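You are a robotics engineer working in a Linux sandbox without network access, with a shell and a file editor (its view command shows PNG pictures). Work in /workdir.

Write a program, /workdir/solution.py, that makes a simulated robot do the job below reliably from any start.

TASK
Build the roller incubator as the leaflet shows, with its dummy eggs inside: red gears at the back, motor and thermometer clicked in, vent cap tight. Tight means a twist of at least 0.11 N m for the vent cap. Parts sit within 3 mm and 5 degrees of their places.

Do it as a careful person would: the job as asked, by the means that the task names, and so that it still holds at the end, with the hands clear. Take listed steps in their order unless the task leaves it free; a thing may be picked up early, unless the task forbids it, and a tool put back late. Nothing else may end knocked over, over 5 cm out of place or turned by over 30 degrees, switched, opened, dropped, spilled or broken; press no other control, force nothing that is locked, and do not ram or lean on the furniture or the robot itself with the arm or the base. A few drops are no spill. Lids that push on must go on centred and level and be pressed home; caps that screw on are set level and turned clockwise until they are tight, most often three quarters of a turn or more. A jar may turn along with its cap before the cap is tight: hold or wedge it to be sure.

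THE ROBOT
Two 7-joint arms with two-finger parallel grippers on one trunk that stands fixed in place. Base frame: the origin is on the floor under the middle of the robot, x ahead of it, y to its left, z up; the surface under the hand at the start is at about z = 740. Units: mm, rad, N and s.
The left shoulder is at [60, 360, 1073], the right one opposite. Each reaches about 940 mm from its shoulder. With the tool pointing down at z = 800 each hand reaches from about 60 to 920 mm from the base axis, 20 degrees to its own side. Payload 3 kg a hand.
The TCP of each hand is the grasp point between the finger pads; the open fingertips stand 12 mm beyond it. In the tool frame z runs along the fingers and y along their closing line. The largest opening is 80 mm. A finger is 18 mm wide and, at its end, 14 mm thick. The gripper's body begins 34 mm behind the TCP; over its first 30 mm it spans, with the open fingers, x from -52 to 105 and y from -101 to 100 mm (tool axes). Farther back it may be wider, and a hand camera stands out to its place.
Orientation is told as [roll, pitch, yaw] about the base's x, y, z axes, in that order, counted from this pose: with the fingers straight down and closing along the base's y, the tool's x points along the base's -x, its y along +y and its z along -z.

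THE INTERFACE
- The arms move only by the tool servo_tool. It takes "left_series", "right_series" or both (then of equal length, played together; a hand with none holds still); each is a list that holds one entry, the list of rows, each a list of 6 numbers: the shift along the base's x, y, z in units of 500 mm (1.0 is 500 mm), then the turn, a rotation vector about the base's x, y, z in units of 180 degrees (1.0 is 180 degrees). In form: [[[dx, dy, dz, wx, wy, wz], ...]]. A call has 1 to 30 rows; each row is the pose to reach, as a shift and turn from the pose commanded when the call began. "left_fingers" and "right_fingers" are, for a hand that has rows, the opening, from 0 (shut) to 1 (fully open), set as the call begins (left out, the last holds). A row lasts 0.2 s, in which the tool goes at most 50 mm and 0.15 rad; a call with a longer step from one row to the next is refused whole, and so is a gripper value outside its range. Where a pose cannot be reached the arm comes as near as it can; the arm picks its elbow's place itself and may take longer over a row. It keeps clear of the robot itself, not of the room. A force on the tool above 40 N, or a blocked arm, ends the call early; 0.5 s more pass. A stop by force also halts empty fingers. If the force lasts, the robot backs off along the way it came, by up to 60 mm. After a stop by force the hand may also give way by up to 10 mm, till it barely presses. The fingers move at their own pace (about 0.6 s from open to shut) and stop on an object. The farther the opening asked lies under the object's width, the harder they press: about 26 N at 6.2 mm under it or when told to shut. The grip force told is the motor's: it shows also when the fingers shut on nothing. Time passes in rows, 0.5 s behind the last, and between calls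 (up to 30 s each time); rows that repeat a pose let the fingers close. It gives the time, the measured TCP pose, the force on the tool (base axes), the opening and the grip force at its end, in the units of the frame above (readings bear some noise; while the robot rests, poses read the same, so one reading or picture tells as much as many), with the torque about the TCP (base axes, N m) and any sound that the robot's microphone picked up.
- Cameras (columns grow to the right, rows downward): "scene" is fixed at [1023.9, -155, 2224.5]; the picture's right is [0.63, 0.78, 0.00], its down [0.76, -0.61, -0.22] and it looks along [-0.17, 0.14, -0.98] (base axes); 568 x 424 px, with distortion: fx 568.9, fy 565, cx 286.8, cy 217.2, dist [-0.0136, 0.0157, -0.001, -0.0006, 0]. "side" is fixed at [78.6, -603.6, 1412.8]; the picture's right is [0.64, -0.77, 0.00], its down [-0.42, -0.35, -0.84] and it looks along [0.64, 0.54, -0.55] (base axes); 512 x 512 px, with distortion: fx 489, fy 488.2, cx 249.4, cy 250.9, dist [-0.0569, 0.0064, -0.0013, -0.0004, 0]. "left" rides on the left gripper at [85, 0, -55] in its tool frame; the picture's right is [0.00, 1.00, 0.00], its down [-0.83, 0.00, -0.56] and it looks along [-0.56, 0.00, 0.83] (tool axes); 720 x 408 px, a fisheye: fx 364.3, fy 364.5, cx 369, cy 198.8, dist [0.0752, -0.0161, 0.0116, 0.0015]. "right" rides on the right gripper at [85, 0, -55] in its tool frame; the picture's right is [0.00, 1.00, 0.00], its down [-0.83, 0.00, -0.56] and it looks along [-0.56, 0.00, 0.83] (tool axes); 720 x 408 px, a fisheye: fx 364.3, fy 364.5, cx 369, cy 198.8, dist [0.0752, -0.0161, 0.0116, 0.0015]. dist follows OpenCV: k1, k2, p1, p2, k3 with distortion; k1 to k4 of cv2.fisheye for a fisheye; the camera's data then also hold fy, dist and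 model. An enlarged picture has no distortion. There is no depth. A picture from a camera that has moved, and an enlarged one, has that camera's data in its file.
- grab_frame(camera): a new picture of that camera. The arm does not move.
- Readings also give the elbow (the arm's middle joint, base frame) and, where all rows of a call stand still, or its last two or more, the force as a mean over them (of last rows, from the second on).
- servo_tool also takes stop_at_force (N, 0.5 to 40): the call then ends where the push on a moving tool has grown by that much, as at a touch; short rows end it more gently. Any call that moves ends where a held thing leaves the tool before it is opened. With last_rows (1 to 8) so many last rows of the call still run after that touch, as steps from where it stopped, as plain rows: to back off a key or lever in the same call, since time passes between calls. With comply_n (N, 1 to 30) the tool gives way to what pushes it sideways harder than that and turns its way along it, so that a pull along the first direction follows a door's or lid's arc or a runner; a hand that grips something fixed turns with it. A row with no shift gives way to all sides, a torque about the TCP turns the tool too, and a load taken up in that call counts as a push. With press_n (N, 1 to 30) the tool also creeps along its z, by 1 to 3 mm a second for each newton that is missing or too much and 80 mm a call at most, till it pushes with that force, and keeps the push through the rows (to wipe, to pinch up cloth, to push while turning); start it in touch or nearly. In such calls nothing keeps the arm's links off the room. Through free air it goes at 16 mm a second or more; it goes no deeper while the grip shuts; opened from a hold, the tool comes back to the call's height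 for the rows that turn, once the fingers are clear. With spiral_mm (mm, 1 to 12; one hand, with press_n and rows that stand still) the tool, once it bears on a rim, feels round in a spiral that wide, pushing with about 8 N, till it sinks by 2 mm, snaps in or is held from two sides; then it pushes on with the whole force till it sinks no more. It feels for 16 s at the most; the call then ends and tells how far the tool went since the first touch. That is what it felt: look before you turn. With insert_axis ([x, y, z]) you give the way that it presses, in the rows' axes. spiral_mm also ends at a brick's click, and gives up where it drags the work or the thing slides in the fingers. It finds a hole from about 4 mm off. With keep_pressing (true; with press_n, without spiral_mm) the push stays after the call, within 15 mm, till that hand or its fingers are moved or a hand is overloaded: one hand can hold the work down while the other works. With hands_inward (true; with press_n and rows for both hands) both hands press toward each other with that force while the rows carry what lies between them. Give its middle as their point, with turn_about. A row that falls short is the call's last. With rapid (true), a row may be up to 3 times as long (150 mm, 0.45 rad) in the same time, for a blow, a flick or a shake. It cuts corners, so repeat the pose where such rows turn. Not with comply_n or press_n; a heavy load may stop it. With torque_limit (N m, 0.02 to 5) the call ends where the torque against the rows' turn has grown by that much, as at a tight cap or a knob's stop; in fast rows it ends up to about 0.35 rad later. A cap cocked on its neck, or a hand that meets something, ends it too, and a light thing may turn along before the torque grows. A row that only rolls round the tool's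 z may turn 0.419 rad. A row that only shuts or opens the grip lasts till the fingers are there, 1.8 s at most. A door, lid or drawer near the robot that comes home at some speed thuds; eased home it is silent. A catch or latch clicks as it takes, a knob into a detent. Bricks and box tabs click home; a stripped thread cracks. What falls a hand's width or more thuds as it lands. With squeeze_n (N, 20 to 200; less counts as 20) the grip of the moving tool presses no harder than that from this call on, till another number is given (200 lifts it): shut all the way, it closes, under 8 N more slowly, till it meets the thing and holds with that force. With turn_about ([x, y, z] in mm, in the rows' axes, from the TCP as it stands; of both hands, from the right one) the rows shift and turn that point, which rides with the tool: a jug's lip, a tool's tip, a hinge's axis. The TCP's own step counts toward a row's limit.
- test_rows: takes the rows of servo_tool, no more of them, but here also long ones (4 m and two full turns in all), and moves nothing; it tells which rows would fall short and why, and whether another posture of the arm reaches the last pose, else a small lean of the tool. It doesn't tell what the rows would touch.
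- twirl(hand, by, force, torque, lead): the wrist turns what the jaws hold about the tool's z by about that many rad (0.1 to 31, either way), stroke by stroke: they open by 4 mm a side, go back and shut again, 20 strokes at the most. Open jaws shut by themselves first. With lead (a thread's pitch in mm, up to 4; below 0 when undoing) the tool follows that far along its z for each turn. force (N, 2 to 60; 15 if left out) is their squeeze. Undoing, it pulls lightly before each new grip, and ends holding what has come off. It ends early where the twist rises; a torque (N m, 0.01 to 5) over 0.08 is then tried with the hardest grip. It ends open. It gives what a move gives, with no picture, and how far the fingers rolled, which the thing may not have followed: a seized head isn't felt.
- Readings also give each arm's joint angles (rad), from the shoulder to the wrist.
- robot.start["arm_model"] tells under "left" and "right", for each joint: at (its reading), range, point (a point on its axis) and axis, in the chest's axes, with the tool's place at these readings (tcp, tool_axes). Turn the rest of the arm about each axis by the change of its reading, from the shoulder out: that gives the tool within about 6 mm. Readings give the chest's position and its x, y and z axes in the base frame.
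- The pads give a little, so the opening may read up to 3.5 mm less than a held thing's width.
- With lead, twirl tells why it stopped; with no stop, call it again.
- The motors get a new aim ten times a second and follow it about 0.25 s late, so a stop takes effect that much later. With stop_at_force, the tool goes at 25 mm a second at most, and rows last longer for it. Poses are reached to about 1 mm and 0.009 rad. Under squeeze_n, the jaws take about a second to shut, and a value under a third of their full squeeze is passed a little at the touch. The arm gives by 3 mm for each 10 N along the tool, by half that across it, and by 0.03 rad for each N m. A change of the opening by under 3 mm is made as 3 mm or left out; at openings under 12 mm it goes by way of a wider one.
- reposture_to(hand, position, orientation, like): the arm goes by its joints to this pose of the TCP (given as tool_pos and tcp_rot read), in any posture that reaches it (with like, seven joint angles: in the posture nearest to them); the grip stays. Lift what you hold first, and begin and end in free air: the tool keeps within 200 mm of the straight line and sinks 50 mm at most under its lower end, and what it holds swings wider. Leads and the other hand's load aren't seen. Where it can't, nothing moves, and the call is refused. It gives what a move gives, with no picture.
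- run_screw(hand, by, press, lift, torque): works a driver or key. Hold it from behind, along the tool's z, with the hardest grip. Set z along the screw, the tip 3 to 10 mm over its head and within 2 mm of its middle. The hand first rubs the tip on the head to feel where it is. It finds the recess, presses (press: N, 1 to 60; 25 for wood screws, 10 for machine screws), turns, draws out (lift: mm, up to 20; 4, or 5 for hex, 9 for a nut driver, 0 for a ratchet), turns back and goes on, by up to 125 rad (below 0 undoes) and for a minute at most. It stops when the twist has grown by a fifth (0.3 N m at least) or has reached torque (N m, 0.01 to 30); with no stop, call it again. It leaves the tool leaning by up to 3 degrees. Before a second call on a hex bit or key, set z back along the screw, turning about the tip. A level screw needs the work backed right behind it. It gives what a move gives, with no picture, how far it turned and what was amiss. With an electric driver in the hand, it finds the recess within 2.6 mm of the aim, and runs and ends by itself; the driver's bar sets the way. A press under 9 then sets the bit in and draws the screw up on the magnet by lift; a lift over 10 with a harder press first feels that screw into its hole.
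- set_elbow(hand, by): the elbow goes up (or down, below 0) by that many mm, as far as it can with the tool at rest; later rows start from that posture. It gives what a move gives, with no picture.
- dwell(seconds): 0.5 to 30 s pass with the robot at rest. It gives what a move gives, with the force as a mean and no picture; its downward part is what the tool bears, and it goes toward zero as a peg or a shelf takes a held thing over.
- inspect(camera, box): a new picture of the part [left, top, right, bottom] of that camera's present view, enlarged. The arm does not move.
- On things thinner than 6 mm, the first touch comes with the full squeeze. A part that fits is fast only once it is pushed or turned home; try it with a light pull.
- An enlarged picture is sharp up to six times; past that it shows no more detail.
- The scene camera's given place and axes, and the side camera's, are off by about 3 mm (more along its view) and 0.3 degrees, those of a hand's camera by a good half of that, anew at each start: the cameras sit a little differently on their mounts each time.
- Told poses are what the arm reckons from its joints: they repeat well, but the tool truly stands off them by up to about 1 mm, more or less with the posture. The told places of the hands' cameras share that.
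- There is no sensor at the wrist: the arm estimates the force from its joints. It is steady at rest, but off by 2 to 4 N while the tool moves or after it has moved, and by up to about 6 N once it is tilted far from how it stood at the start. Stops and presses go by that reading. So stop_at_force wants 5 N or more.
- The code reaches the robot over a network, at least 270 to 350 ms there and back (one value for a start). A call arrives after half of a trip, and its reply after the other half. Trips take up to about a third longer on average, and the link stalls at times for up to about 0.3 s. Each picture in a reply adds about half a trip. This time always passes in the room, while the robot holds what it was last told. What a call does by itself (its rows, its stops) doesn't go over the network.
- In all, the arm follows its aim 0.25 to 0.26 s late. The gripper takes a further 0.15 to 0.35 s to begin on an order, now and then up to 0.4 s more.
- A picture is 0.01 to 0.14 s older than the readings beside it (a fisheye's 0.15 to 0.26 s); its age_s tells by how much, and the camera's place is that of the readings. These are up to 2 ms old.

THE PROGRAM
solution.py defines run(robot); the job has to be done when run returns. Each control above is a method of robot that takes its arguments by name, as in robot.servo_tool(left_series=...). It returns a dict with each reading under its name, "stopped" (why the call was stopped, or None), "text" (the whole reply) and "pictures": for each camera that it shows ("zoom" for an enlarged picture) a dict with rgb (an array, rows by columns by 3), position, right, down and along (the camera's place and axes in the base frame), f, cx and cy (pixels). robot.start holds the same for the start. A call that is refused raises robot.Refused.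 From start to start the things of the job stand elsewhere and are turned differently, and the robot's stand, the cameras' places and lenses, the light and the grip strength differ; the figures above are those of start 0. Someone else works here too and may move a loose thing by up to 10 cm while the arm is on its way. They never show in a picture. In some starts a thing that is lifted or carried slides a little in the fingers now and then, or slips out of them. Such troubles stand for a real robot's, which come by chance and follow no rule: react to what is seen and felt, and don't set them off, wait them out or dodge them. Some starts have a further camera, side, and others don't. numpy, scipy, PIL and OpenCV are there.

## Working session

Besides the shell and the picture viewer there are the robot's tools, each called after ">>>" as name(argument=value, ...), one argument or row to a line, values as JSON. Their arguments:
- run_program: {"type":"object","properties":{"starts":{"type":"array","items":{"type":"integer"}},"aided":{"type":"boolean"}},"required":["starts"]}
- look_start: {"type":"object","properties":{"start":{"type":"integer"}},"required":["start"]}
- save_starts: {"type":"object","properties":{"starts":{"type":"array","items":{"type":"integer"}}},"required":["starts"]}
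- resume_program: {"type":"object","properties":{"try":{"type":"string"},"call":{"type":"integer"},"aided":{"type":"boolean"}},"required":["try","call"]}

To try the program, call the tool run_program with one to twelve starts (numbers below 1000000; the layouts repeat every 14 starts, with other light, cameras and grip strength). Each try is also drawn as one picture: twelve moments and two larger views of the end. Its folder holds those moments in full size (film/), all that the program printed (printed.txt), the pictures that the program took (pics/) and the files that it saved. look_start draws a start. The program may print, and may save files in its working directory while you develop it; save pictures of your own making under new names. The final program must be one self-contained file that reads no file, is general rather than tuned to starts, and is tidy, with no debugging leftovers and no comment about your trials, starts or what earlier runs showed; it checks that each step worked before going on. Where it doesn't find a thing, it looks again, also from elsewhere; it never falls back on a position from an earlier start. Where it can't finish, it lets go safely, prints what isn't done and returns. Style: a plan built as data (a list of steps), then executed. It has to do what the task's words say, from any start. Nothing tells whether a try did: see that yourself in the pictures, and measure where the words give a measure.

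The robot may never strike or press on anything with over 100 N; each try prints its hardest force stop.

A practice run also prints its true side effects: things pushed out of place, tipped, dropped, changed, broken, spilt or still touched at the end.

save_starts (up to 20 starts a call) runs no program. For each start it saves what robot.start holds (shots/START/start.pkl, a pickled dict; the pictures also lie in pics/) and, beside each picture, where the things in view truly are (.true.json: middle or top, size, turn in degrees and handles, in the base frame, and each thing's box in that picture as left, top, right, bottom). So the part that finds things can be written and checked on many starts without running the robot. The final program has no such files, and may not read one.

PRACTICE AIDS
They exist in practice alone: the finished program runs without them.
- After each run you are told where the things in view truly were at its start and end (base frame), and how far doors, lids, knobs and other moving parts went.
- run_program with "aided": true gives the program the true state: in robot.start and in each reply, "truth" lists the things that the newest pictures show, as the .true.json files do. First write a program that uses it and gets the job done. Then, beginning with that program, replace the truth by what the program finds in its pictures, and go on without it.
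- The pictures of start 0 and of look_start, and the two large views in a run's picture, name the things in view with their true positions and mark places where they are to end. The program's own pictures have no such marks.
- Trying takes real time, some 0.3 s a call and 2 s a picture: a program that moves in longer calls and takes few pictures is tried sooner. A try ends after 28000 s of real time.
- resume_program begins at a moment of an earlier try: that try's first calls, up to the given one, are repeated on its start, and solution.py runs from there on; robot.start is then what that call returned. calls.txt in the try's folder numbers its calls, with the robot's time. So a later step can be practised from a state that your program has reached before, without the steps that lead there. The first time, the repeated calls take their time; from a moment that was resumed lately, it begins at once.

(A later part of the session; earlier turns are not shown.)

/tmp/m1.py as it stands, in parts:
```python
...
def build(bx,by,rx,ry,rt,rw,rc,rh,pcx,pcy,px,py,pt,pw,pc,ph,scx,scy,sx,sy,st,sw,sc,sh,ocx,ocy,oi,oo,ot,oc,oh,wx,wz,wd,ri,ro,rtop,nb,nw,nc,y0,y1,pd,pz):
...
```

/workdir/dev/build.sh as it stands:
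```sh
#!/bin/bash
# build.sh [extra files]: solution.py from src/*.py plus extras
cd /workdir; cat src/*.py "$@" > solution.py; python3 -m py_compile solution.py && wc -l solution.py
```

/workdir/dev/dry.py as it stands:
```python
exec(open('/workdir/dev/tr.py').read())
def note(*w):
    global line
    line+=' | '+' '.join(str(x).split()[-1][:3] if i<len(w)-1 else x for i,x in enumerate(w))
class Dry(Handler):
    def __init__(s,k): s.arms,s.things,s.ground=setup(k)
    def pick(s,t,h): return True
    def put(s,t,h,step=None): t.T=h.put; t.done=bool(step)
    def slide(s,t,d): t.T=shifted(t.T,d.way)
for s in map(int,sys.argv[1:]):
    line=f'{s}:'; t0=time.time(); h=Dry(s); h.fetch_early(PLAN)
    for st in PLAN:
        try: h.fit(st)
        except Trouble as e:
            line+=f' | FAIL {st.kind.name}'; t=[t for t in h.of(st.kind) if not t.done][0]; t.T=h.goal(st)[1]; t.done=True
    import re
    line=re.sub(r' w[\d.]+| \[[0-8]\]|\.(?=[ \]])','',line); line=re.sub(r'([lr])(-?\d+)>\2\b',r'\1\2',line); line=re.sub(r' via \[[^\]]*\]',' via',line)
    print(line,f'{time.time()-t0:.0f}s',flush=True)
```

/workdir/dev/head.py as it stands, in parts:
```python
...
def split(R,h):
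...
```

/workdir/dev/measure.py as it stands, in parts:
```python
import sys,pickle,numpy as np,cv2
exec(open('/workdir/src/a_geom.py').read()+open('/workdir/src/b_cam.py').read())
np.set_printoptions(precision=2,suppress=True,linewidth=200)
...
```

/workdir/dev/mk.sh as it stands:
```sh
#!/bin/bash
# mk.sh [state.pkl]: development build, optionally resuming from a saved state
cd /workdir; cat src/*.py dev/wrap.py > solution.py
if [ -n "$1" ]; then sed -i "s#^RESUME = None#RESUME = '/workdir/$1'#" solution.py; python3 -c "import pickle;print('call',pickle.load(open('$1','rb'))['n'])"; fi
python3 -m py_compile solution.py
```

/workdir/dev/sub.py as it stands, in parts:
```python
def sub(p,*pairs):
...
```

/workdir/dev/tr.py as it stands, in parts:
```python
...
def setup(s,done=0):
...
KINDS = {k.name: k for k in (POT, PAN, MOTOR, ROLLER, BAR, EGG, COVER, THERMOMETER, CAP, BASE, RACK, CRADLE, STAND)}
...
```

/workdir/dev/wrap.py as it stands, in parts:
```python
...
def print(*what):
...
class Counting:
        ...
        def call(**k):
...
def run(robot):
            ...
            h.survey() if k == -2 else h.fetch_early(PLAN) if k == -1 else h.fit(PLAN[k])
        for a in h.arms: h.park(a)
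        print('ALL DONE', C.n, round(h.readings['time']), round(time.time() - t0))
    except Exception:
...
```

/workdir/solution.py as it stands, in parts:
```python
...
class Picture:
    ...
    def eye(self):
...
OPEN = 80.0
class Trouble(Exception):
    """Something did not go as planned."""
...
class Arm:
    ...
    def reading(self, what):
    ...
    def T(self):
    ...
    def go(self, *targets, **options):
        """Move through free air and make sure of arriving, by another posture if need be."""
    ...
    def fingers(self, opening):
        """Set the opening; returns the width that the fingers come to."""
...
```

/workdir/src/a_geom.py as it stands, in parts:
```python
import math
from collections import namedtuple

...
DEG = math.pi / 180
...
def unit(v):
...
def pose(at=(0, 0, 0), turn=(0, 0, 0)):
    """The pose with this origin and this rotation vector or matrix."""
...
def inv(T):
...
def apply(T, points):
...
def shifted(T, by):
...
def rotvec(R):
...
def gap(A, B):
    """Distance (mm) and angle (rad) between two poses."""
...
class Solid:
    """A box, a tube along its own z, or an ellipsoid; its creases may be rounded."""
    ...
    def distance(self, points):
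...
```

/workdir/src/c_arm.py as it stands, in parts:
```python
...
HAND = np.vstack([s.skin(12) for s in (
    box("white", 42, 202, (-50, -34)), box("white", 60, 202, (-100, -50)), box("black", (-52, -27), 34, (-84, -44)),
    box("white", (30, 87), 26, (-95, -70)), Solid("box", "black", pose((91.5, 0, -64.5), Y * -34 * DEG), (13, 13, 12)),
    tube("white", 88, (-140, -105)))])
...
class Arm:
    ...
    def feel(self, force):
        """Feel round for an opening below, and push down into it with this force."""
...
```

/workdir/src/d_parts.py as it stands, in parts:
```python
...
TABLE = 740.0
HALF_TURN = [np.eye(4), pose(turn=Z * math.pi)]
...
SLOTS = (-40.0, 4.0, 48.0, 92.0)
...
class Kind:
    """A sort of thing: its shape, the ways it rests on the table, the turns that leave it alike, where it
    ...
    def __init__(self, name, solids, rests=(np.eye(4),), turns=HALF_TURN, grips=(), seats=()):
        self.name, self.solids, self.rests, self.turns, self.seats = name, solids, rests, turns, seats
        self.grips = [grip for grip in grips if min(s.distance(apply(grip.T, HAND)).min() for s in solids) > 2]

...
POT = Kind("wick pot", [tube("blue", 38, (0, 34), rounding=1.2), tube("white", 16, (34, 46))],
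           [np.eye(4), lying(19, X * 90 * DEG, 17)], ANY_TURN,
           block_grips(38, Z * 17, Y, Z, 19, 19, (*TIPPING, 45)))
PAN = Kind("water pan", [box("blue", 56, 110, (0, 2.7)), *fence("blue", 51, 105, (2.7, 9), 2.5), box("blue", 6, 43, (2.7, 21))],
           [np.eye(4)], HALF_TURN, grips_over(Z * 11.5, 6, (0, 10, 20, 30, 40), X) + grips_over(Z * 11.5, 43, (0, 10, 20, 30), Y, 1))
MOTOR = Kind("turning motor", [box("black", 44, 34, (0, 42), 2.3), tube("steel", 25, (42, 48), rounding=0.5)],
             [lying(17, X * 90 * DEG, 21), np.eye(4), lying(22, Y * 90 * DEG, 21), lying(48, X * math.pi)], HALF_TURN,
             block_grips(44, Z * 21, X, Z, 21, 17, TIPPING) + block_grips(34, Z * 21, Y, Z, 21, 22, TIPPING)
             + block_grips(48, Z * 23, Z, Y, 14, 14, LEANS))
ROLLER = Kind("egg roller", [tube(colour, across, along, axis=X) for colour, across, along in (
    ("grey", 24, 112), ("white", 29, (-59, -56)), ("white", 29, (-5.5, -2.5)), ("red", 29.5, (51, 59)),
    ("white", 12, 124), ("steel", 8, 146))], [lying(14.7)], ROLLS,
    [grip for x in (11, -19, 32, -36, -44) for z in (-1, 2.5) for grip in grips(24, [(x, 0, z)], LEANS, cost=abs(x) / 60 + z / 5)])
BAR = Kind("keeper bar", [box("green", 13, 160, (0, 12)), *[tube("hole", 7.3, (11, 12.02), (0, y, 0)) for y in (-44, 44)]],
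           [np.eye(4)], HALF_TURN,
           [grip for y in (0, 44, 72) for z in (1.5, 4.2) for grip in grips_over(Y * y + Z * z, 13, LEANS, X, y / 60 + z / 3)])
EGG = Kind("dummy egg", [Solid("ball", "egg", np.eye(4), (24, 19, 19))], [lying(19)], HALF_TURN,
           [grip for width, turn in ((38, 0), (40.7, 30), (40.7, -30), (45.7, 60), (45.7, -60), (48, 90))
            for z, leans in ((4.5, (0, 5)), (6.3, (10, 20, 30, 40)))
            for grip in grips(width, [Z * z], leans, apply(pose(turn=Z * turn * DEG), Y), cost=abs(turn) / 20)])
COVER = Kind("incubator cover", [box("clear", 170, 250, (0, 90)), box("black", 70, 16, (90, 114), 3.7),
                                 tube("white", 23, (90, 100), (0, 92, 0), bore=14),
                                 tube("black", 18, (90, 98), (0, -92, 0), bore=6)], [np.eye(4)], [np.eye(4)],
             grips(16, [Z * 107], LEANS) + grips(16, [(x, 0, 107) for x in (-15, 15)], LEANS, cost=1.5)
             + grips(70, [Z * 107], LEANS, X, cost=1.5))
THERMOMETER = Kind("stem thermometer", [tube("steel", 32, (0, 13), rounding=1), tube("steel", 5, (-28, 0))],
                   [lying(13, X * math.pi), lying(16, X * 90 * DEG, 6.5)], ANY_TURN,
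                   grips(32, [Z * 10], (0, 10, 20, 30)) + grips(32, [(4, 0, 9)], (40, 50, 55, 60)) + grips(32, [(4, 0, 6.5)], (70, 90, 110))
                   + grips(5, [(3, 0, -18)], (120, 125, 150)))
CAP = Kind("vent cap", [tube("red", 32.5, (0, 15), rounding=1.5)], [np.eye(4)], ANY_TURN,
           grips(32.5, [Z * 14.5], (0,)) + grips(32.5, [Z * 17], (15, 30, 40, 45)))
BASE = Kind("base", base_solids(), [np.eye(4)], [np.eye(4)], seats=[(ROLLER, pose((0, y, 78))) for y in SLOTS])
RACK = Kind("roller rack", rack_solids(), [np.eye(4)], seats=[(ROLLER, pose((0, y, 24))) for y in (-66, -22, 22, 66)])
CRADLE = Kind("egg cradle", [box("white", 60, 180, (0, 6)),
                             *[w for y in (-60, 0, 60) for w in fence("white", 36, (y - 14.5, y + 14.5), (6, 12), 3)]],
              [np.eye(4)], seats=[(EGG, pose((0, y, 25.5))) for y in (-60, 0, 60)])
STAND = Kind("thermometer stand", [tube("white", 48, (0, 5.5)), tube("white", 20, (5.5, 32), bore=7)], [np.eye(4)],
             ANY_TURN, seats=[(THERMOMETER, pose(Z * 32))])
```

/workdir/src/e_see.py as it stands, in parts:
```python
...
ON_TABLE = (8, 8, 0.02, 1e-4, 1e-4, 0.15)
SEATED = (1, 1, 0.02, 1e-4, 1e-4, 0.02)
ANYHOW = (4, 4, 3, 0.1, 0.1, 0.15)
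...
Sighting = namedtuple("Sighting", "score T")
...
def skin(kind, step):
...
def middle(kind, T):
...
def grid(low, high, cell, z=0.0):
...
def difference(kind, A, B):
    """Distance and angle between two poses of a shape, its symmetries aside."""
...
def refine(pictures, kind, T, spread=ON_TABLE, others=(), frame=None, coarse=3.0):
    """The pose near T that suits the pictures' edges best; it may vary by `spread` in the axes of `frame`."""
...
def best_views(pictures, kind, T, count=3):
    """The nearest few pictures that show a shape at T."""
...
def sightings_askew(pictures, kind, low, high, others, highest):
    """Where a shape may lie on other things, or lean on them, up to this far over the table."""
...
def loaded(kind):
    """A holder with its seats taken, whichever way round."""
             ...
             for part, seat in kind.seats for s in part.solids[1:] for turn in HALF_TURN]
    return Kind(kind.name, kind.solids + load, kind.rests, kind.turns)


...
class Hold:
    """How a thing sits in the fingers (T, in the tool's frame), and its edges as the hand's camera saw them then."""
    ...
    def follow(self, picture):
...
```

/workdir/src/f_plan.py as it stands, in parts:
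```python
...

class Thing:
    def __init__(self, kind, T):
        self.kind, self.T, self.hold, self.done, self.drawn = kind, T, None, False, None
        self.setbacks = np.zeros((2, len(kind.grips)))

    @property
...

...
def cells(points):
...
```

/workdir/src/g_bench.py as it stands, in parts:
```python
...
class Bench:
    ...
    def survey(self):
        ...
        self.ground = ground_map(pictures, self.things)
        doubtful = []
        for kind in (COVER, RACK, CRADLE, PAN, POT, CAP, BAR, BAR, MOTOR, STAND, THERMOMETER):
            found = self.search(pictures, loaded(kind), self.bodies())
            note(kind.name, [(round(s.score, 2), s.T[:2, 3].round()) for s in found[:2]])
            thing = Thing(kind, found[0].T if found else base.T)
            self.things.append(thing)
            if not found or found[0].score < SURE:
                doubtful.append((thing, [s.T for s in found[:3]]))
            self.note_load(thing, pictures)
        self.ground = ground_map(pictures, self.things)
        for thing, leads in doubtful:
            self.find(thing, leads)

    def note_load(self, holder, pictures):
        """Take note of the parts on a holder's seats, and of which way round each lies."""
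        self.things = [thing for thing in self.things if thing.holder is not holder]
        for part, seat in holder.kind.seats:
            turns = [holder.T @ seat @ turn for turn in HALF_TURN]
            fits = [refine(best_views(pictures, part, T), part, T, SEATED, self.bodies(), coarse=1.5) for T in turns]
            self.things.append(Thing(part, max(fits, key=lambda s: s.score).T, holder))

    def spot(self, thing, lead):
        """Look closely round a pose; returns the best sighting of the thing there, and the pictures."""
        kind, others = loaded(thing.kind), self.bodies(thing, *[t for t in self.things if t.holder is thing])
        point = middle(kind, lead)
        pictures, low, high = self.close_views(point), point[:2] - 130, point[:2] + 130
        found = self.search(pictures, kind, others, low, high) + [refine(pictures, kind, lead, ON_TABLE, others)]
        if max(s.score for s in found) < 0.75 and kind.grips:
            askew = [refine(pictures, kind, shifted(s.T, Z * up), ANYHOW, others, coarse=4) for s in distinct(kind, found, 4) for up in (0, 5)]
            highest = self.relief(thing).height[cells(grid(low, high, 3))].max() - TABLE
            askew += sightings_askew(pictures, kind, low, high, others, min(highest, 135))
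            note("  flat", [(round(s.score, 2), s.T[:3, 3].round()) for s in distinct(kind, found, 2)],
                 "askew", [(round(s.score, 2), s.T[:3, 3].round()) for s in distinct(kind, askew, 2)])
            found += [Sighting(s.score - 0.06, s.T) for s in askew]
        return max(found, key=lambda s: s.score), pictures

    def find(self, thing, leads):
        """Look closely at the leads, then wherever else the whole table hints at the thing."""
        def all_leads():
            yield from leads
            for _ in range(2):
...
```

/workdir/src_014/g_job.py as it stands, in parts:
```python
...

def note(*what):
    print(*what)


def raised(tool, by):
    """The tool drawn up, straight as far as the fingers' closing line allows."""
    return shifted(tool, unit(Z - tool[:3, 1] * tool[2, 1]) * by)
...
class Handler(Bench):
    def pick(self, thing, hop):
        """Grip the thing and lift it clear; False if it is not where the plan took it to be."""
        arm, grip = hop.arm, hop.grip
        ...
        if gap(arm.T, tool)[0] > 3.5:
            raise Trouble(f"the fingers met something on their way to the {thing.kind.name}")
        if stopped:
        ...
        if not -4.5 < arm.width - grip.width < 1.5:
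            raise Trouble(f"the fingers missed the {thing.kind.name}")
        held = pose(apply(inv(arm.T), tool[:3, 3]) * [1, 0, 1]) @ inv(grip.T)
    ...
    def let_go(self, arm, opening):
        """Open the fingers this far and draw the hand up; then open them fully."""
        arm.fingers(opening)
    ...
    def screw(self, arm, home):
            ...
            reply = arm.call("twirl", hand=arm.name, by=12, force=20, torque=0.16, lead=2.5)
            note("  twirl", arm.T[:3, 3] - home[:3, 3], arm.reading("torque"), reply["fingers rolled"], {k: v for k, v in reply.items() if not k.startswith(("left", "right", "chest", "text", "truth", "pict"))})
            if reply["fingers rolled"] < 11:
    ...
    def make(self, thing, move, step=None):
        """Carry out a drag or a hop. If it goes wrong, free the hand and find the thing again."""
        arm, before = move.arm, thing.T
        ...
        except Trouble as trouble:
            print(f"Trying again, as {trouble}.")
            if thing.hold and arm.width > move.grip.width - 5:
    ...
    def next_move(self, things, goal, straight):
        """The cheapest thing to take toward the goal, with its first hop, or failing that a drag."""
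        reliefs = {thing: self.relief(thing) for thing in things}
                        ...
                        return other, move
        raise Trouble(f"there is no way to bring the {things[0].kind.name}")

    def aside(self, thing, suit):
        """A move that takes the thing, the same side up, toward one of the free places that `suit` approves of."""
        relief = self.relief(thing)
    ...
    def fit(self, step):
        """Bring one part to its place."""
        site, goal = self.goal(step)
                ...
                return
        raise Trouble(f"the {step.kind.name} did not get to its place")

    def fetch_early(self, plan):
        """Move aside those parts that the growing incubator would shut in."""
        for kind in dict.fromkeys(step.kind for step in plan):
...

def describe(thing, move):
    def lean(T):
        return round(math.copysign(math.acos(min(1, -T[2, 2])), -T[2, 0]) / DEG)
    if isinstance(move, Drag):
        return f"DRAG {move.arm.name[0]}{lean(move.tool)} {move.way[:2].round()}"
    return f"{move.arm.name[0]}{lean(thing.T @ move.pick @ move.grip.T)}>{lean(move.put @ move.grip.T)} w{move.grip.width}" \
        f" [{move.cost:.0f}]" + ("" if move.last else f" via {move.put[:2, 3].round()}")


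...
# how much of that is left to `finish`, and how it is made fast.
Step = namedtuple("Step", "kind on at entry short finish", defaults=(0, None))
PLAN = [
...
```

```bash
cd /workdir && export OMP_NUM_THREADS=1 OPENBLAS_NUM_THREADS=1 && python3 - <<'E'
exec(open('/workdir/dev/sub.py').read())
s=open('src/g_bench.py').read()
s=s[:s.index('        doubtful = []')]+'''        doubtful = []
        for kind in (COVER, RACK, CRADLE, PAN, POT, CAP, BAR, BAR, MOTOR, STAND, THERMOMETER):
            found = self.search(pictures, loaded(kind), self.bodies())
            note(kind.name, [(round(s.score, 2), s.T[:2, 3].round()) for s in found[:2]])
            thing = Thing(kind, found[0].T if found else base.T)
            self.things.append(thing)
            if not found or found[0].score < SURE:
                doubtful.append((thing, [s.T for s in found[:3]]))
                if kind.seats:
                    pictures += self.find(*doubtful.pop())
            for part, seat in kind.seats:
                turns = [thing.T @ seat @ turn for turn in HALF_TURN]
                fits = [refine(best_views(pictures, part, T), part, T, SEATED, self.bodies(), coarse=1.5) for T in turns]
                self.things.append(Thing(part, max(fits, key=lambda s: s.score).T))
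        self.ground = ground_map(pictures, self.things)
        for thing, leads in doubtful:
            self.find(thing, leads)

    def spot(self, thing, lead):
        """Look closely round a pose; returns the best sighting of the thing there, and the pictures."""
        kind, others = loaded(thing.kind), self.bodies(thing)
        point = middle(kind, lead)
        pictures, low, high = self.close_views(point), point[:2] - 130, point[:2] + 130
        found = self.search(pictures, kind, others, low, high) + [refine(pictures, kind, lead, ON_TABLE, others)]
        if max(s.score for s in found) < 0.75 and kind.grips:
            askew = [refine(pictures, kind, shifted(s.T, Z * up), ANYHOW, others, coarse=4)
                     for s in distinct(kind, found, 4) for up in (0, 5)]
            highest = self.relief(thing).height[cells(grid(low, high, 3))].max() - TABLE
            askew += sightings_askew(pictures, kind, low, high, others, min(highest, 135))
            note("  flat", [(round(s.score, 2), s.T[:3, 3].round()) for s in distinct(kind, found, 2)], "askew", [(round(s.score, 2), s.T[:3, 3].round()) for s in distinct(kind, askew, 2)])
            found += [Sighting(s.score - 0.06, s.T) for s in askew]
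        return max(found, key=lambda s: s.score), pictures

    def find(self, thing, leads):
        """Look closely at the leads, then wherever else the whole table hints at the thing; returns the pictures."""
        def all_leads():
            yield from leads
            for _ in range(2):
                found = self.search(self.overview(), loaded(thing.kind), self.bodies(thing))
                yield from [s.T for s in found[:3] if s.score > 0.3]

        best, pictures = LIKELY, []
        for lead in all_leads():
            seen, views = self.spot(thing, lead)
            note("find", thing.kind.name, round(seen.score, 2), middle(thing.kind, seen.T), seen.T[:3, 2])
            if seen.score > best:
                best, thing.T, pictures = seen.score, seen.T, views
                note("  truth", thing)
            if best > SURE:
                break
        if not pictures:
            raise Trouble(f"the {thing.kind.name} is not to be found")
        return pictures

    def still_there(self, arm, thing):
        """Take the thing's place afresh from this hand's camera; False if it is not where it was believed."""
        before = thing.T
        seen = refine([self.look(arm)], thing.kind, before, ON_TABLE, self.bodies(thing))
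        far, turn = difference(thing.kind, seen.T, before)
        note("  sees", thing.kind.name, round(seen.score, 2), seen.T[:3, 3] - before[:3, 3], round(turn / DEG, 1))
        if seen.score > 0.55:
            thing.T = seen.T
            return far < 4 and (turn < 4 * DEG or thing.kind is EGG)
        if thing.confirmed is before:
            return True
        self.find(thing, [before])
        if difference(thing.kind, thing.T, before)[0] < 3:
            thing.confirmed = thing.T
        return False
'''
open('src/g_bench.py','w').write(s)
sub('src/f_plan.py',('''        self.kind, self.T, self.hold, self.done, self.drawn = kind, T, None, False, None
        self.setbacks = np.zeros((2, len(kind.grips)))
''','''        self.kind, self.T, self.hold, self.done = kind, T, None, False
        self.setbacks, self.confirmed, self.drawn = np.zeros((2, len(kind.grips))), None, None
'''),('''class Thing:
''','''class Thing:
    """A thing on the table: its pose T, its Hold while it is in a hand, and how often each arm's grips have failed on it."""

'''))
sub('src/d_parts.py',(''', [np.eye(4)], [np.eye(4)], seats=[(ROLLER, pose((0, y, 78))) for y in SLOTS])''',''', [np.eye(4)], [np.eye(4)])'''),
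('''bore=7)], [np.eye(4)],
             ANY_TURN, seats=[(THERMOMETER, pose(Z * 32))])''','''bore=7)], [np.eye(4)], ANY_TURN)'''))
sub('src/e_see.py',('''    return Kind(kind.name, kind.solids + load, kind.rests, kind.turns)''','''    return Kind(kind.name, kind.solids + load, kind.rests, kind.turns) if load else kind'''))
sub('src/a_geom.py',('import math\n','import itertools\nimport math\n'))
E
rm src/g_job.py
cat > src/h_job.py <<'E'


# ---------------------------------------------------------------- handling

NUDGES = [np.array((x, y, 0.0)) for x, y in ((0, 0), (1.5, 1.5), (-1.5, -1.5), (1.5, -1.5))]
CAP_TWIST, CAP_PITCH = 0.17, 2.5
LANDMARKS = Kind("base", [Solid(s.kind, "clear" if s.colour in ("yellow", "brass") else s.colour, s.frame, s.half, s.bore)
                          for s in BASE.solids])


def raised(tool, by):
    """The tool drawn up, straight as far as the fingers' closing line allows."""
    return shifted(tool, unit(Z - tool[:3, 1] * tool[2, 1]) * by)


def above(arm, tool):
    return arm.T[2, 3] - tool[2, 3]


class Handler(Bench):
    def pick(self, thing, hop):
        """Grip the thing and lift it clear; False if it is not where the plan took it to be."""
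        arm, grip = hop.arm, hop.grip
        self.travel(arm, shifted(raised(thing.T @ hop.pick @ grip.T, 25), Z * (HOVER - 25)), opening=OPEN)
        if not self.still_there(arm, thing):
            return False
        tool = thing.T @ hop.pick @ grip.T
        arm.fingers(grip.width + 2 * hop.pick_play)
        arm.move(raised(tool, 25))
        stopped = arm.move(tool, stop_at_force=7)["stopped"]
        if gap(arm.T, tool)[0] > 3.5:
            raise Trouble(f"the fingers met something on their way to the {thing.kind.name}")
        if stopped:
            arm.move(shifted(arm.T, Z))
        arm.fingers(0)
        note("  grip", bool(stopped), arm.T[:3, 3] - tool[:3, 3], arm.width, grip.width, arm.reading("force"))
        if not -4.5 < arm.width - grip.width < 1.5:
            raise Trouble(f"the fingers missed the {thing.kind.name}")
        held = pose(apply(inv(arm.T), tool[:3, 3]) * [1, 0, 1]) @ inv(grip.T)
        thing.hold = Hold(self.look(arm), thing.kind, held, self.bodies(thing))
        arm.go(shifted(arm.T, Z * 25), pace=12)
        return True

    def let_go(self, arm, opening):
        """Open the fingers this far and draw the hand up; then open them fully."""
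        arm.fingers(opening)
        arm.move(raised(arm.T, 25), pace=12)
        arm.move(shifted(arm.T, Z * (HOVER - 25)))
        arm.fingers(OPEN)

    def aim(self, thing, hop, site=None):
        """The tool pose that brings the held thing to the hop's end, by a fresh look at the thing and at the site."""
        arm, target = hop.arm, hop.put
        if arm.width < hop.grip.width - 5:
            raise Trouble(f"the {thing.kind.name} slipped out")
        picture = self.look(arm)
        thing.hold.follow(picture)
        thing.T = picture.tool @ thing.hold.T
        note("  truth", thing)
        if site:
            kind = LANDMARKS if site.kind is BASE else site.kind
            seen = refine([picture], kind, site.T, (0.5, 0.5, 0.1, 1e-4, 1e-4, 0.001), self.bodies(site), coarse=2)
            note("  site", round(seen.score, 2), seen.T[:3, 3] - site.T[:3, 3])
            if seen.score > 0.3:
                target = seen.T @ inv(site.T) @ target
        return target @ inv(thing.hold.T)

    def set_down(self, thing, hop):
        """Put the held thing down, loose, at the hop's end."""
        self.travel(hop.arm, shifted(hop.put @ inv(thing.hold.T), Z * 22), thing)
        tool = self.aim(thing, hop)
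        hop.arm.go(shifted(tool, Z * 10))
        hop.arm.move(shifted(tool, -Z * 3), stop_at_force=6)
        note("  set", hop.arm.T[:3, 3] - tool[:3, 3], hop.arm.reading("force"), hop.arm.width)
        thing.T, thing.hold = hop.put, None
        self.let_go(hop.arm, hop.grip.width + 2 * hop.put_play)
        self.still_there(hop.arm, thing)

    def install(self, thing, hop, step):
        """Lower the held thing into its seat, make it fast as the step says, let go and check it."""
        arm, site = hop.arm, self.of(step.on)[0]
        self.travel(arm, shifted(hop.put @ inv(thing.hold.T), Z * (step.entry + 20)), thing)
        for nudge in NUDGES:
            tool, arm.clicks = shifted(self.aim(thing, hop, site), nudge), 0
            arm.go(shifted(tool, Z * (step.entry + 8)))
            arm.move(shifted(tool, -Z * 3), stop_at_force=6)
            note("  set", arm.T[:3, 3] - tool[:3, 3], arm.reading("force"), arm.width)
            for _ in range(2):
                if step.short < above(arm, tool) < step.entry + 5:
                    arm.feel(10)
                    note("  felt", arm.T[:3, 3] - tool[:3, 3], rotvec(arm.T @ inv(tool)) / DEG, arm.reading("force"))
            if above(arm, tool) <= step.short:
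                break
            arm.go(shifted(arm.T, Z * (step.entry + 20 - above(arm, tool))), pace=12)
        else:
            raise Trouble(f"the {thing.kind.name} won't go in")
        thing.T, thing.hold = hop.put, None
        fast = step.finish(self, thing, hop, tool)
        thing.done = self.in_place(arm, thing) and fast
        if not thing.done:
            raise Trouble(f"the {thing.kind.name} does not sit right")

    def release(self, thing, hop, home):
        """Leave the seated thing as it is."""
        self.let_go(hop.arm, hop.grip.width + 2 * hop.put_play)
        return True

    def click(self, thing, hop, home):
        """Press the seated thing down till it clicks: in the grip, and failing that harder, with the fingertips on its top."""
        arm = hop.arm
        for _ in range(2):
            if not arm.clicks:
                arm.feel(30)
                note("  press", arm.T[:3, 3] - home[:3, 3], rotvec(arm.T @ inv(home)) / DEG, arm.reading("force"))
        self.release(thing, hop, home)
        if arm.clicks:
            return True
        tips, top = apply(home, finger_points(0)), apply(thing.T, Z * skin(thing.kind, 5)[:, 2].max())
        tool = shifted(home, top - tips[tips[:, 2] < tips[:, 2].min() + 1].mean(0))
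        arm.fingers(0)
        arm.go(shifted(tool, Z * 25))
        arm.move(shifted(tool, -Z * 14), stop_at_force=33)
        note("  push", arm.T[:3, 3] - tool[:3, 3], arm.reading("force"))
        down = above(arm, tool) < 1
        self.let_go(arm, 0)
        return arm.clicks > 0 or down

    def screw(self, thing, hop, home):
        """Turn the seated cap till it is tight; it has to be all the way down by then."""
        arm, tight = hop.arm, False
        for _ in range(4):
            stopped = arm.call("twirl", hand=arm.name, by=12, force=20, torque=CAP_TWIST, lead=CAP_PITCH)["stopped"]
            note("  twirl", arm.T[:3, 3] - home[:3, 3], arm.reading("torque"), arm.readings["fingers rolled"])
            if stopped:
                tight = "torque" in stopped and abs(above(arm, home)) < 4
                if "torque" in stopped and not tight:
                    arm.call("twirl", hand=arm.name, by=-24, force=20, lead=-CAP_PITCH)
                break
        self.release(thing, hop, home)
        return tight

    def in_place(self, arm, thing):
        """Whether the pictures show the thing at its place: one from where the hand stands, or else close ones."""
        for views in (lambda: [self.look(arm)], lambda: self.close_views(middle(thing.kind, thing.T))):
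            pictures = views()
            spread = (1, 1, 0.1, 0.005, 0.005, 0.02) if len(pictures) == 1 else (1.5, 1.5, 1, 0.02, 0.02, 0.02)
            seen = refine(pictures, thing.kind, thing.T, spread, self.bodies(thing), coarse=1.5)
            far, turn = difference(thing.kind, seen.T, thing.T)
            note("  left", round(seen.score, 2), seen.T[:3, 3] - thing.T[:3, 3], rotvec(seen.T @ inv(thing.T)) / DEG)
            note("  truth", thing)
            if seen.score > (SURE if len(pictures) == 1 else LIKELY) and far < 2.5 and turn < 4 * DEG:
                thing.T = seen.T
                return True
        return False

    def slide(self, thing, drag):
        """Draw the thing over the table with the shut fingertips on its top."""
        arm, before = drag.arm, thing.T
        self.travel(arm, shifted(drag.tool, Z * HOVER), opening=OPEN)
        if not self.still_there(arm, thing):
            return
        tool = shifted(drag.tool, middle(thing.kind, thing.T) - middle(thing.kind, before))
        arm.fingers(0)
        arm.move(shifted(tool, Z * 10))
        arm.move(shifted(tool, -Z * 4), stop_at_force=6)
        pressed = shifted(arm.T, -Z * 2)
        note("  touch", arm.T[:3, 3] - tool[:3, 3], arm.reading("force"))
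        arm.move(pressed, shifted(pressed, drag.way), pace=8)
        note("  slid", drag.way, arm.reading("force"))
        self.let_go(arm, 0)
        thing.T = shifted(thing.T, drag.way)
        self.still_there(arm, thing)

    def make(self, thing, move, step=None):
        """Carry out a drag or a hop. If it goes wrong, free the hand and find the thing again."""
        arm, origin = move.arm, thing.T
        try:
            if isinstance(move, Drag):
                self.slide(thing, move)
            elif self.pick(thing, move):
                origin = thing.T
                self.install(thing, move, step) if move.last else self.set_down(thing, move)
        except Trouble as trouble:
            print(f"Trying again, as {trouble}.")
            dropped = thing.hold and arm.width < move.grip.width - 5
            if isinstance(move, Hop) and not dropped:
                thing.setbacks[move.choice] += 1
            if thing.hold and not dropped:
                return self.set_down(thing, move._replace(put=origin @ move.pick, put_play=move.pick_play))
            if dropped:
                thing.T, thing.hold = shifted(origin, (arm.T[:3, 3] - middle(thing.kind, origin)) * [1, 1, 0]), None
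            if arm.width < OPEN - 3:
                self.let_go(arm, arm.width if isinstance(move, Drag) else move.grip.width + 2 * move.pick_play)
            self.find(thing, [thing.T])

    def next_move(self, things, goal, straight):
        """The cheapest thing to take toward the goal, with its first hop, or failing that a drag."""
        reliefs = {thing: self.relief(thing) for thing in things}
        planners = (lambda t, r: r.route(self.arms, t, [goal], (), straight),
                    lambda t, r: r.route(self.arms, t, [goal], r.stations(self.arms, t.kind), straight),
                    lambda t, r: None if r.can_hold(self.arms, t.kind, t.T) else r.drag(self.arms, t.kind, t.T))
        for planner, bearable in zip(planners, (10, np.inf, np.inf)):
            moves = [(thing, planner(thing, relief)) for thing, relief in reliefs.items()]
            moves = [(thing, move) for thing, move in moves if move and move.cost < bearable]
            if moves:
                return min(moves, key=lambda pair: pair[1].cost)
        for thing in things:
            for other in self.things:
                if other.kind.grips and not other.done and 0 < gap(other.T, thing.T)[0] < 300 \
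                        and self.relief(thing, other).can_hold(self.arms, thing.kind, thing.T):
                    move = self.aside(other, lambda places: [gap(T, thing.T)[0] > 320 for T in places])
                    if move:
                        return other, move
        raise Trouble(f"there is no way to bring the {things[0].kind.name}")

    def aside(self, thing, suit):
        """A move that takes the thing, the same side up, toward one of the free places that `suit` approves of."""
        relief = self.relief(thing)
        places = [T for T in relief.stations(self.arms, thing.kind) if T[2, :3] @ thing.T[2, :3] > 0.9]
        places = [T for T, suits in zip(places, suit(places) if places else ()) if suits]
        hop = places and relief.route(self.arms, thing, places)
        if hop:
            return hop._replace(last=False)
        return None if relief.can_hold(self.arms, thing.kind, thing.T) else relief.drag(self.arms, thing.kind, thing.T)

    def goal(self, step):
        site = self.of(step.on)[0]
        return (site.T if site.done or step.on is BASE else self.things[0].T @ pose(Z * 40)) @ pose(step.at)

    def fit(self, step):
        """Bring one part to its place."""
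        for _ in range(14):
            thing, move = self.next_move([t for t in self.of(step.kind) if not t.done], self.goal(step), step.kind is CAP)
            note("move", thing, move)
            self.make(thing, move, step)
            if thing.done:
                return
        raise Trouble(f"the {step.kind.name} did not get to its place")

    def fetch_early(self, plan):
        """Move aside those parts that the growing incubator would shut in."""
        for kind in dict.fromkeys(step.kind for step in plan):
            last = max(i for i, step in enumerate(plan) if step.kind is kind)
            built = [Thing(step.kind, self.goal(step)) for step in plan[:last]]
            for thing in self.of(kind):
                gone = {step.kind for step in plan[:last + 1]}
                later = Relief(self.ground, built + [t for t in self.things if t.kind not in gone])
                for _ in range(5):
                    if later.can_hold(self.arms, kind, thing.T):
                        break
                    move = self.aside(thing, lambda places: later.holds(self.arms, kind, places)[0].min((1, 2)) < 2)
                    if not move:
                        break
                    note("early", thing, move)
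                    self.make(thing, move)

    def stand_down(self):
        """Lower whatever a hand still holds till it bears, let go, and take both hands clear."""
        for arm in self.arms:
            try:
                if any(thing.hold for thing in self.things) and 2 < arm.width < OPEN - 3:
                    arm.move(shifted(arm.T, Z * (TABLE - arm.T[2, 3])), stop_at_force=6)
                    self.let_go(arm, arm.width + 10)
                self.park(arm)
            except (Trouble, self.robot.Refused) as trouble:
                print(f"The {arm.name} hand stays where it is, as {trouble}.")


# ---------------------------------------------------------------- the job

# Each step: the part, what it goes on, where (mm, in that thing's frame), how deep it slides in,
# how much of that may be left to the finish, and how it is finished.
Step = namedtuple("Step", "kind on at entry short finish", defaults=(2, Handler.release))
PLAN = [
    Step(POT, BASE, (-45, -92, 40), 10),
    Step(PAN, BASE, (-8, 26, 40), 6),
    Step(MOTOR, BASE, (45, -92, 40), 12, 10, Handler.click),
    *[Step(ROLLER, BASE, (0, y, 78), 13) for y in SLOTS],
    *[Step(BAR, BASE, (x, 26, 85), 9) for x in (68, -68)],
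    *[Step(EGG, BASE, (x, y, 99.8), 4) for x, y in ((24.3, 26), (-30.5, 70), (-30.5, -18))],
    Step(COVER, BASE, (0, 0, 40), 10),
    Step(THERMOMETER, COVER, (0, -92, 98), 28, 24, Handler.click),
    Step(CAP, COVER, (0, 92, 91), 10, 7.7, Handler.screw),
]


def run(robot):
    handler, to_do = Handler(robot), list(PLAN)
    try:
        handler.survey()
        handler.fetch_early(PLAN)
        while to_do:
            handler.fit(to_do[0])
            to_do.pop(0)
        print("The incubator is built.")
    except (Trouble, robot.Refused) as trouble:
        print(f"Giving up, as {trouble}. Not fitted: {', '.join(step.kind.name for step in to_do)}.")
    finally:
        handler.stand_down()
E
python3 - <<'E'
exec(open('/workdir/dev/sub.py').read())
D='''def describe(thing, move):
    def lean(T):
        return round(math.copysign(math.acos(min(1, -T[2, 2])), -T[2, 0]) / DEG)
    if isinstance(move, Drag):
        return f"DRAG {move.arm.name[0]}{lean(move.tool)} {move.way[:2].round()}"
    return f"{move.arm.name[0]}{lean(thing.T @ move.pick @ move.grip.T)}>{lean(move.put @ move.grip.T)} w{move.grip.width}" \\
        f" [{move.cost:.0f}]" + ("" if move.last else f" via {move.put[:2, 3].round()}")
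'''
sub('dev/wrap.py',('''def note(*what):
''',D+'''def note(*what):
    if what[0] in ('move', 'early'): what = (what[0], what[1].kind.name, describe(*what[1:]))
'''),("        for a in h.arms: h.park(a)\n","        h.stand_down()\n"))
open('dev/tr.py','a').write(D+'def note(*w): pass\n')
open('dev/dry.py','w').write('''exec(open('/workdir/dev/tr.py').read())
def note(*w):
    global line
    line+=' | '+('E ' if w[0]=='early' else '')+w[1].kind.name.split()[-1][:3]+' '+describe(*w[1:])+(f'z{w[2].grip.T[2,3]:.0f}' if w[1].kind is BAR and isinstance(w[2],Hop) else '')
class Dry(Handler):
    def __init__(s,k): s.arms,s.things,s.ground=setup(k)
    def pick(s,t,h): return True
    def set_down(s,t,h): t.T=h.put
    def install(s,t,h,step): t.T=h.put; t.done=True
    def slide(s,t,d): t.T=shifted(t.T,d.way)
for s in map(int,sys.argv[1:]):
    line=f'{s}:'; t0=time.time(); h=Dry(s); h.fetch_early(PLAN)
    for st in PLAN:
        try: h.fit(st)
        except Trouble as e:
            line+=f' | FAIL {st.kind.name}'; t=[t for t in h.of(st.kind) if not t.done][0]; t.T=h.goal(st); t.done=True
    import re
    line=re.sub(r' w[\\d.]+| \\[[0-8]\\]|\\.(?=[ \\]])','',line); line=re.sub(r'([lr])(-?\\d+)>\\2(?!\\d)',r'\\1\\2',line); line=re.sub(r' via \\[[^\\]]*\\]',' via',line)
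    print(line,f'{time.time()-t0:.0f}s',flush=True)
''')
open('dev/build.sh','w').write('''#!/bin/bash
# the final form: src/*.py without the development notes
cd /workdir; cat src/*.py | sed -E '/^ *note\\(.*\\)$/d' > solution.py; python3 -m py_compile solution.py && wc -l solution.py; grep -n "note(" solution.py
''')
E
(python3 dev/dry.py 0 2 4 6 8 10 12 > /tmp/d0.txt 2>&1 &) ; python3 dev/dry.py 1 3 5 7 9 11 13 > /tmp/d1.txt 2>&1; sleep 20; cat /tmp/d0.txt /tmp/d1.txt
```

```text
0: | E bar DRAG r0 [-40   0] | pot r0 | pan l0 | mot r35>-55 | rol r10 | rol r10 | rol r14>10 | rol r0 [10] via | rol r-20 | bar l30z16 | bar l-30 [11] viaz16 | bar l-20z16 | egg r-30 | egg r-20 | egg r5 | cov l10 | the l0 via | the l-50>40 | cap l0 18s
2: | pot r0 | pan l0 | mot r-30 [11] via | mot r-55>35 | rol r10 | rol r10 | rol r14>10 | rol r10 [10] via | rol l0 | bar l-40z16 | bar r10 [11] viaz18 | bar r20z16 | egg r20 | egg r20 | egg r10 | cov l20 | the l-60>30 [10] via | the l-50>40 | cap l0 10s
4: | E bar DRAG r-30 [-20  35] | E bar DRAG l0 [-18 -68] | pot r0 | pan l10 | mot r-50>40 | rol r10 | rol r10 | rol r14>10 | rol r-10 [9] via | rol l0 | bar l-20 [12] viaz16 | bar l-30z16 | bar l-20 [11] viaz16 | bar l-30z16 | egg r20 | egg r-20 | egg r5 | cov l0 | the l-60>30 [10] via | the l-50>40 | cap l0 18s
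6: | pot r0 | pan l0 | mot r30>-60 | rol r10 | rol r0 | rol r10 | rol r0 [9] via | rol l0 | bar l-30z16 | cov l30 via | bar l-30 [11] viaz16 | bar l-20z16 | egg r-30 | egg r20 | egg r5 | cov l0 | the l-60>30 [10] via | the l-50>40 | cap l30 via | cap l0 13s
8: | E bar DRAG l20 [ -0 -20] | pot r10 | pan l0 | mot r35>-55 [9] via | mot l-20 | rol r20 | rol r-20 [10] | rol r0 [11] via | rol l0 | rol r-10 [12] via | rol l0 | bar l-10 [11] viaz18 | bar l-30z16 | bar l-30 [11] viaz16 | bar l-20z16 | egg l5 | egg l20 | egg r-30 | cov l30 | the l-60>30 [11] via | the l-50>40 | cap l0 25s
10: | pot r0 | pan l0 | mot r20 [9] via | mot r-55>35 | rol r10 | rol r10 | rol r0 [9] via | rol r-20 | rol r14>10 [14] via | rol r20 | bar l-40z16 | bar r-30 [12] viaz19 | bar r20z16 | egg r-30 | egg r-20 | egg r5 | cov l10 | the l-60>30 [10] via | the l-50>40 | cap l0 13s
12: | E bar DRAG l0 [-35  61] | pot r0 | pan l0 | mot r10 [9] via | mot r-55>35 | rol r10 | rol r0 | rol r10 | rol r0 [10] via | rol r-20 | bar l-40z16 | bar r0z16 | egg r20 | egg r20 | egg r5 | cov l10 | the l-60>30 [10] via | the l-50>40 | cap l-15 via | cap l0 17s
1: | E bar DRAG l-40 [-140    0] | pot r0 | pan l10 | mot r30>-60 | rol r10 | rol r10 | rol r14>10 | rol r0 [10] via | rol l0 | bar l-20 [10]z19 | bar l30 [12] viaz16 | bar r20z16 | egg r-30 | egg r20 | egg r10 | cov l0 | the r30>-60 | FAIL vent cap 13s
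3: | E mot DRAG r30 [-70   0] | E cov DRAG l40 [-20   0] | pot r0 | pan l10 | mot r20 [10] via | mot r-50>40 | rol r10 | rol r10 | rol r0 [9] via | rol l0 | rol r0 [11] via | rol l0 | bar l-40z16 | bar r20z16 | egg l20 | egg r-30 | egg r10 | cov l30 [10] via | cov l0 | the l-60>30 [11] via | the l-50>40 | cap l0 18s
5: | E cov DRAG l20 [-39  10] | pot r0 | pan l30 | mot r0 [9] via | mot r-55>35 | rol r10 | rol r10 | rol r14>10 | rol r0 [9] via | rol l0 | bar l-30z16 | bar l20z16 | egg r20 | egg r-20 | egg r10 | cov l-40 [9] via | cov l0 | the l-60>30 [11] via | the l-50>40 | cap l0 11s
7: | pot r0 | pan l0 | mot r35>-55 | rol r10 | rol r10 | rol r0 [10] via | rol r-20 | rol r0 [14] via | rol r30 [9] | bar l-30z16 | bar l0z16 | egg l20 | egg r-30 | egg r10 | cov l30 | the l-60>30 [11] via | the l-50>40 | cap l0 11s
9: | E bar DRAG l0 [10 39] | pot r0 | pan l10 | mot r35>-55 | rol r10 | rol r0 | rol r10 | rol r0 [10] via | rol r-20 | bar l-40z16 | bar r0z16 | egg r20 | egg r10 | egg r10 | cov l10 | the l-60>30 [10] via | the l-50>40 | cap l0 22s
11: | E bar DRAG l0 [-28  28] | pot r-30 | pan l10 | mot r0 via | mot r-50>40 | rol r10 | rol r0 | rol r0 | rol r0 [9] via | rol r-20 | bar l0 [12] viaz14 | bar l-30z16 | bar l-30 [12] viaz19 | bar l20z16 | egg r-30 | egg r10 | egg r0 | cov l10 | the l-60>30 [10] via | the l-50>40 | cap l30 [9] via | cap l0 20s
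13: | pot r20 | pan l10 | mot r-30>60 | rol r10 | rol r0 | rol r10 | rol r0 [10] via | rol r-20 | bar l-30 [9]z19 | bar l-20 [10] viaz16 | bar l-30z16 | egg l20 | egg r-20 | egg r5 | cov l20 via | cov l10 | the l-60>30 [10] via | the l-50>40 | cap l0 8s
```

```bash
cd /workdir && export OMP_NUM_THREADS=1 OPENBLAS_NUM_THREADS=1 && python3 - <<'E'
exec(open('/workdir/dev/tr.py').read())
for k in KINDS.values():
    print(k.name,sorted((round(min(s.distance(apply(g.T, HAND)).min() for s in k.solids),1),g.width,round(math.acos(min(1,-g.T[2,2]))/DEG)) for g in k.grips)[:8])
E
bash dev/mk.sh
```

```text
wick pot [(np.float64(16.2), 38, 10), (np.float64(16.2), 38, 10), (np.float64(16.5), 38, 0), (np.float64(16.5), 38, 0), (np.float64(17.4), 38, 20), (np.float64(17.4), 38, 20), (np.float64(20.0), 38, 30), (np.float64(20.0), 38, 30)]
water pan [(np.float64(22.1), 6, 40), (np.float64(24.6), 6, 40), (np.float64(28.1), 6, 30), (np.float64(28.1), 6, 30), (np.float64(31.4), 6, 20), (np.float64(31.4), 6, 20), (np.float64(34.2), 6, 10), (np.float64(34.2), 6, 10)]
turning motor [(np.float64(16.9), 48, 90), (np.float64(16.9), 48, 90), (np.float64(16.9), 48, 90), (np.float64(16.9), 48, 90), (np.float64(18.2), 48, 90), (np.float64(18.2), 48, 90), (np.float64(18.2), 48, 90), (np.float64(18.2), 48, 90)]
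egg roller [(np.float64(2.5), 24, 40), (np.float64(2.5), 24, 40), (np.float64(3.0), 24, 20), (np.float64(3.0), 24, 20), (np.float64(3.1), 24, 30), (np.float64(3.7), 24, 30), (np.float64(3.7), 24, 30), (np.float64(3.7), 24, 30)]
keeper bar [(np.float64(4.8), 13, 40), (np.float64(4.8), 13, 40), (np.float64(4.8), 13, 40), (np.float64(4.8), 13, 40), (np.float64(7.5), 13, 40), (np.float64(7.5), 13, 40), (np.float64(7.5), 13, 40), (np.float64(7.5), 13, 40)]
dummy egg [(np.float64(16.4), 38, 40), (np.float64(16.4), 38, 40), (np.float64(16.7), 40.7, 40), (np.float64(16.7), 40.7, 40), (np.float64(16.7), 40.7, 40), (np.float64(16.7), 40.7, 40), (np.float64(18.3), 38, 30), (np.float64(18.3), 38, 30)]
incubator cover [(np.float64(3.5), 70, 30), (np.float64(5.5), 16, 40), (np.float64(5.5), 16, 40), (np.float64(6.3), 16, 40), (np.float64(6.3), 16, 40), (np.float64(6.3), 16, 40), (np.float64(6.3), 16, 40), (np.float64(6.4), 70, 30)]
stem thermometer [(np.float64(21.1), 32, 70), (np.float64(21.1), 32, 70), (np.float64(21.1), 32, 110), (np.float64(21.1), 32, 110), (np.float64(22.2), 32, 60), (np.float64(22.2), 32, 60), (np.float64(22.5), 32, 90), (np.float64(22.5), 32, 90)]
vent cap [(np.float64(24.4), 32.5, 45), (np.float64(24.4), 32.5, 45), (np.float64(25.6), 32.5, 40), (np.float64(25.6), 32.5, 40), (np.float64(28.2), 32.5, 30), (np.float64(28.2), 32.5, 30), (np.float64(32.3), 32.5, 15), (np.float64(32.3), 32.5, 15)]
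base []
roller rack []
egg cradle []
thermometer stand []
```

```bash
cd /workdir && sed -i 's/for s in solids) > 2\]/for s in solids) > 4]/' src/d_parts.py && bash dev/mk.sh
```

```text
(no output)
```

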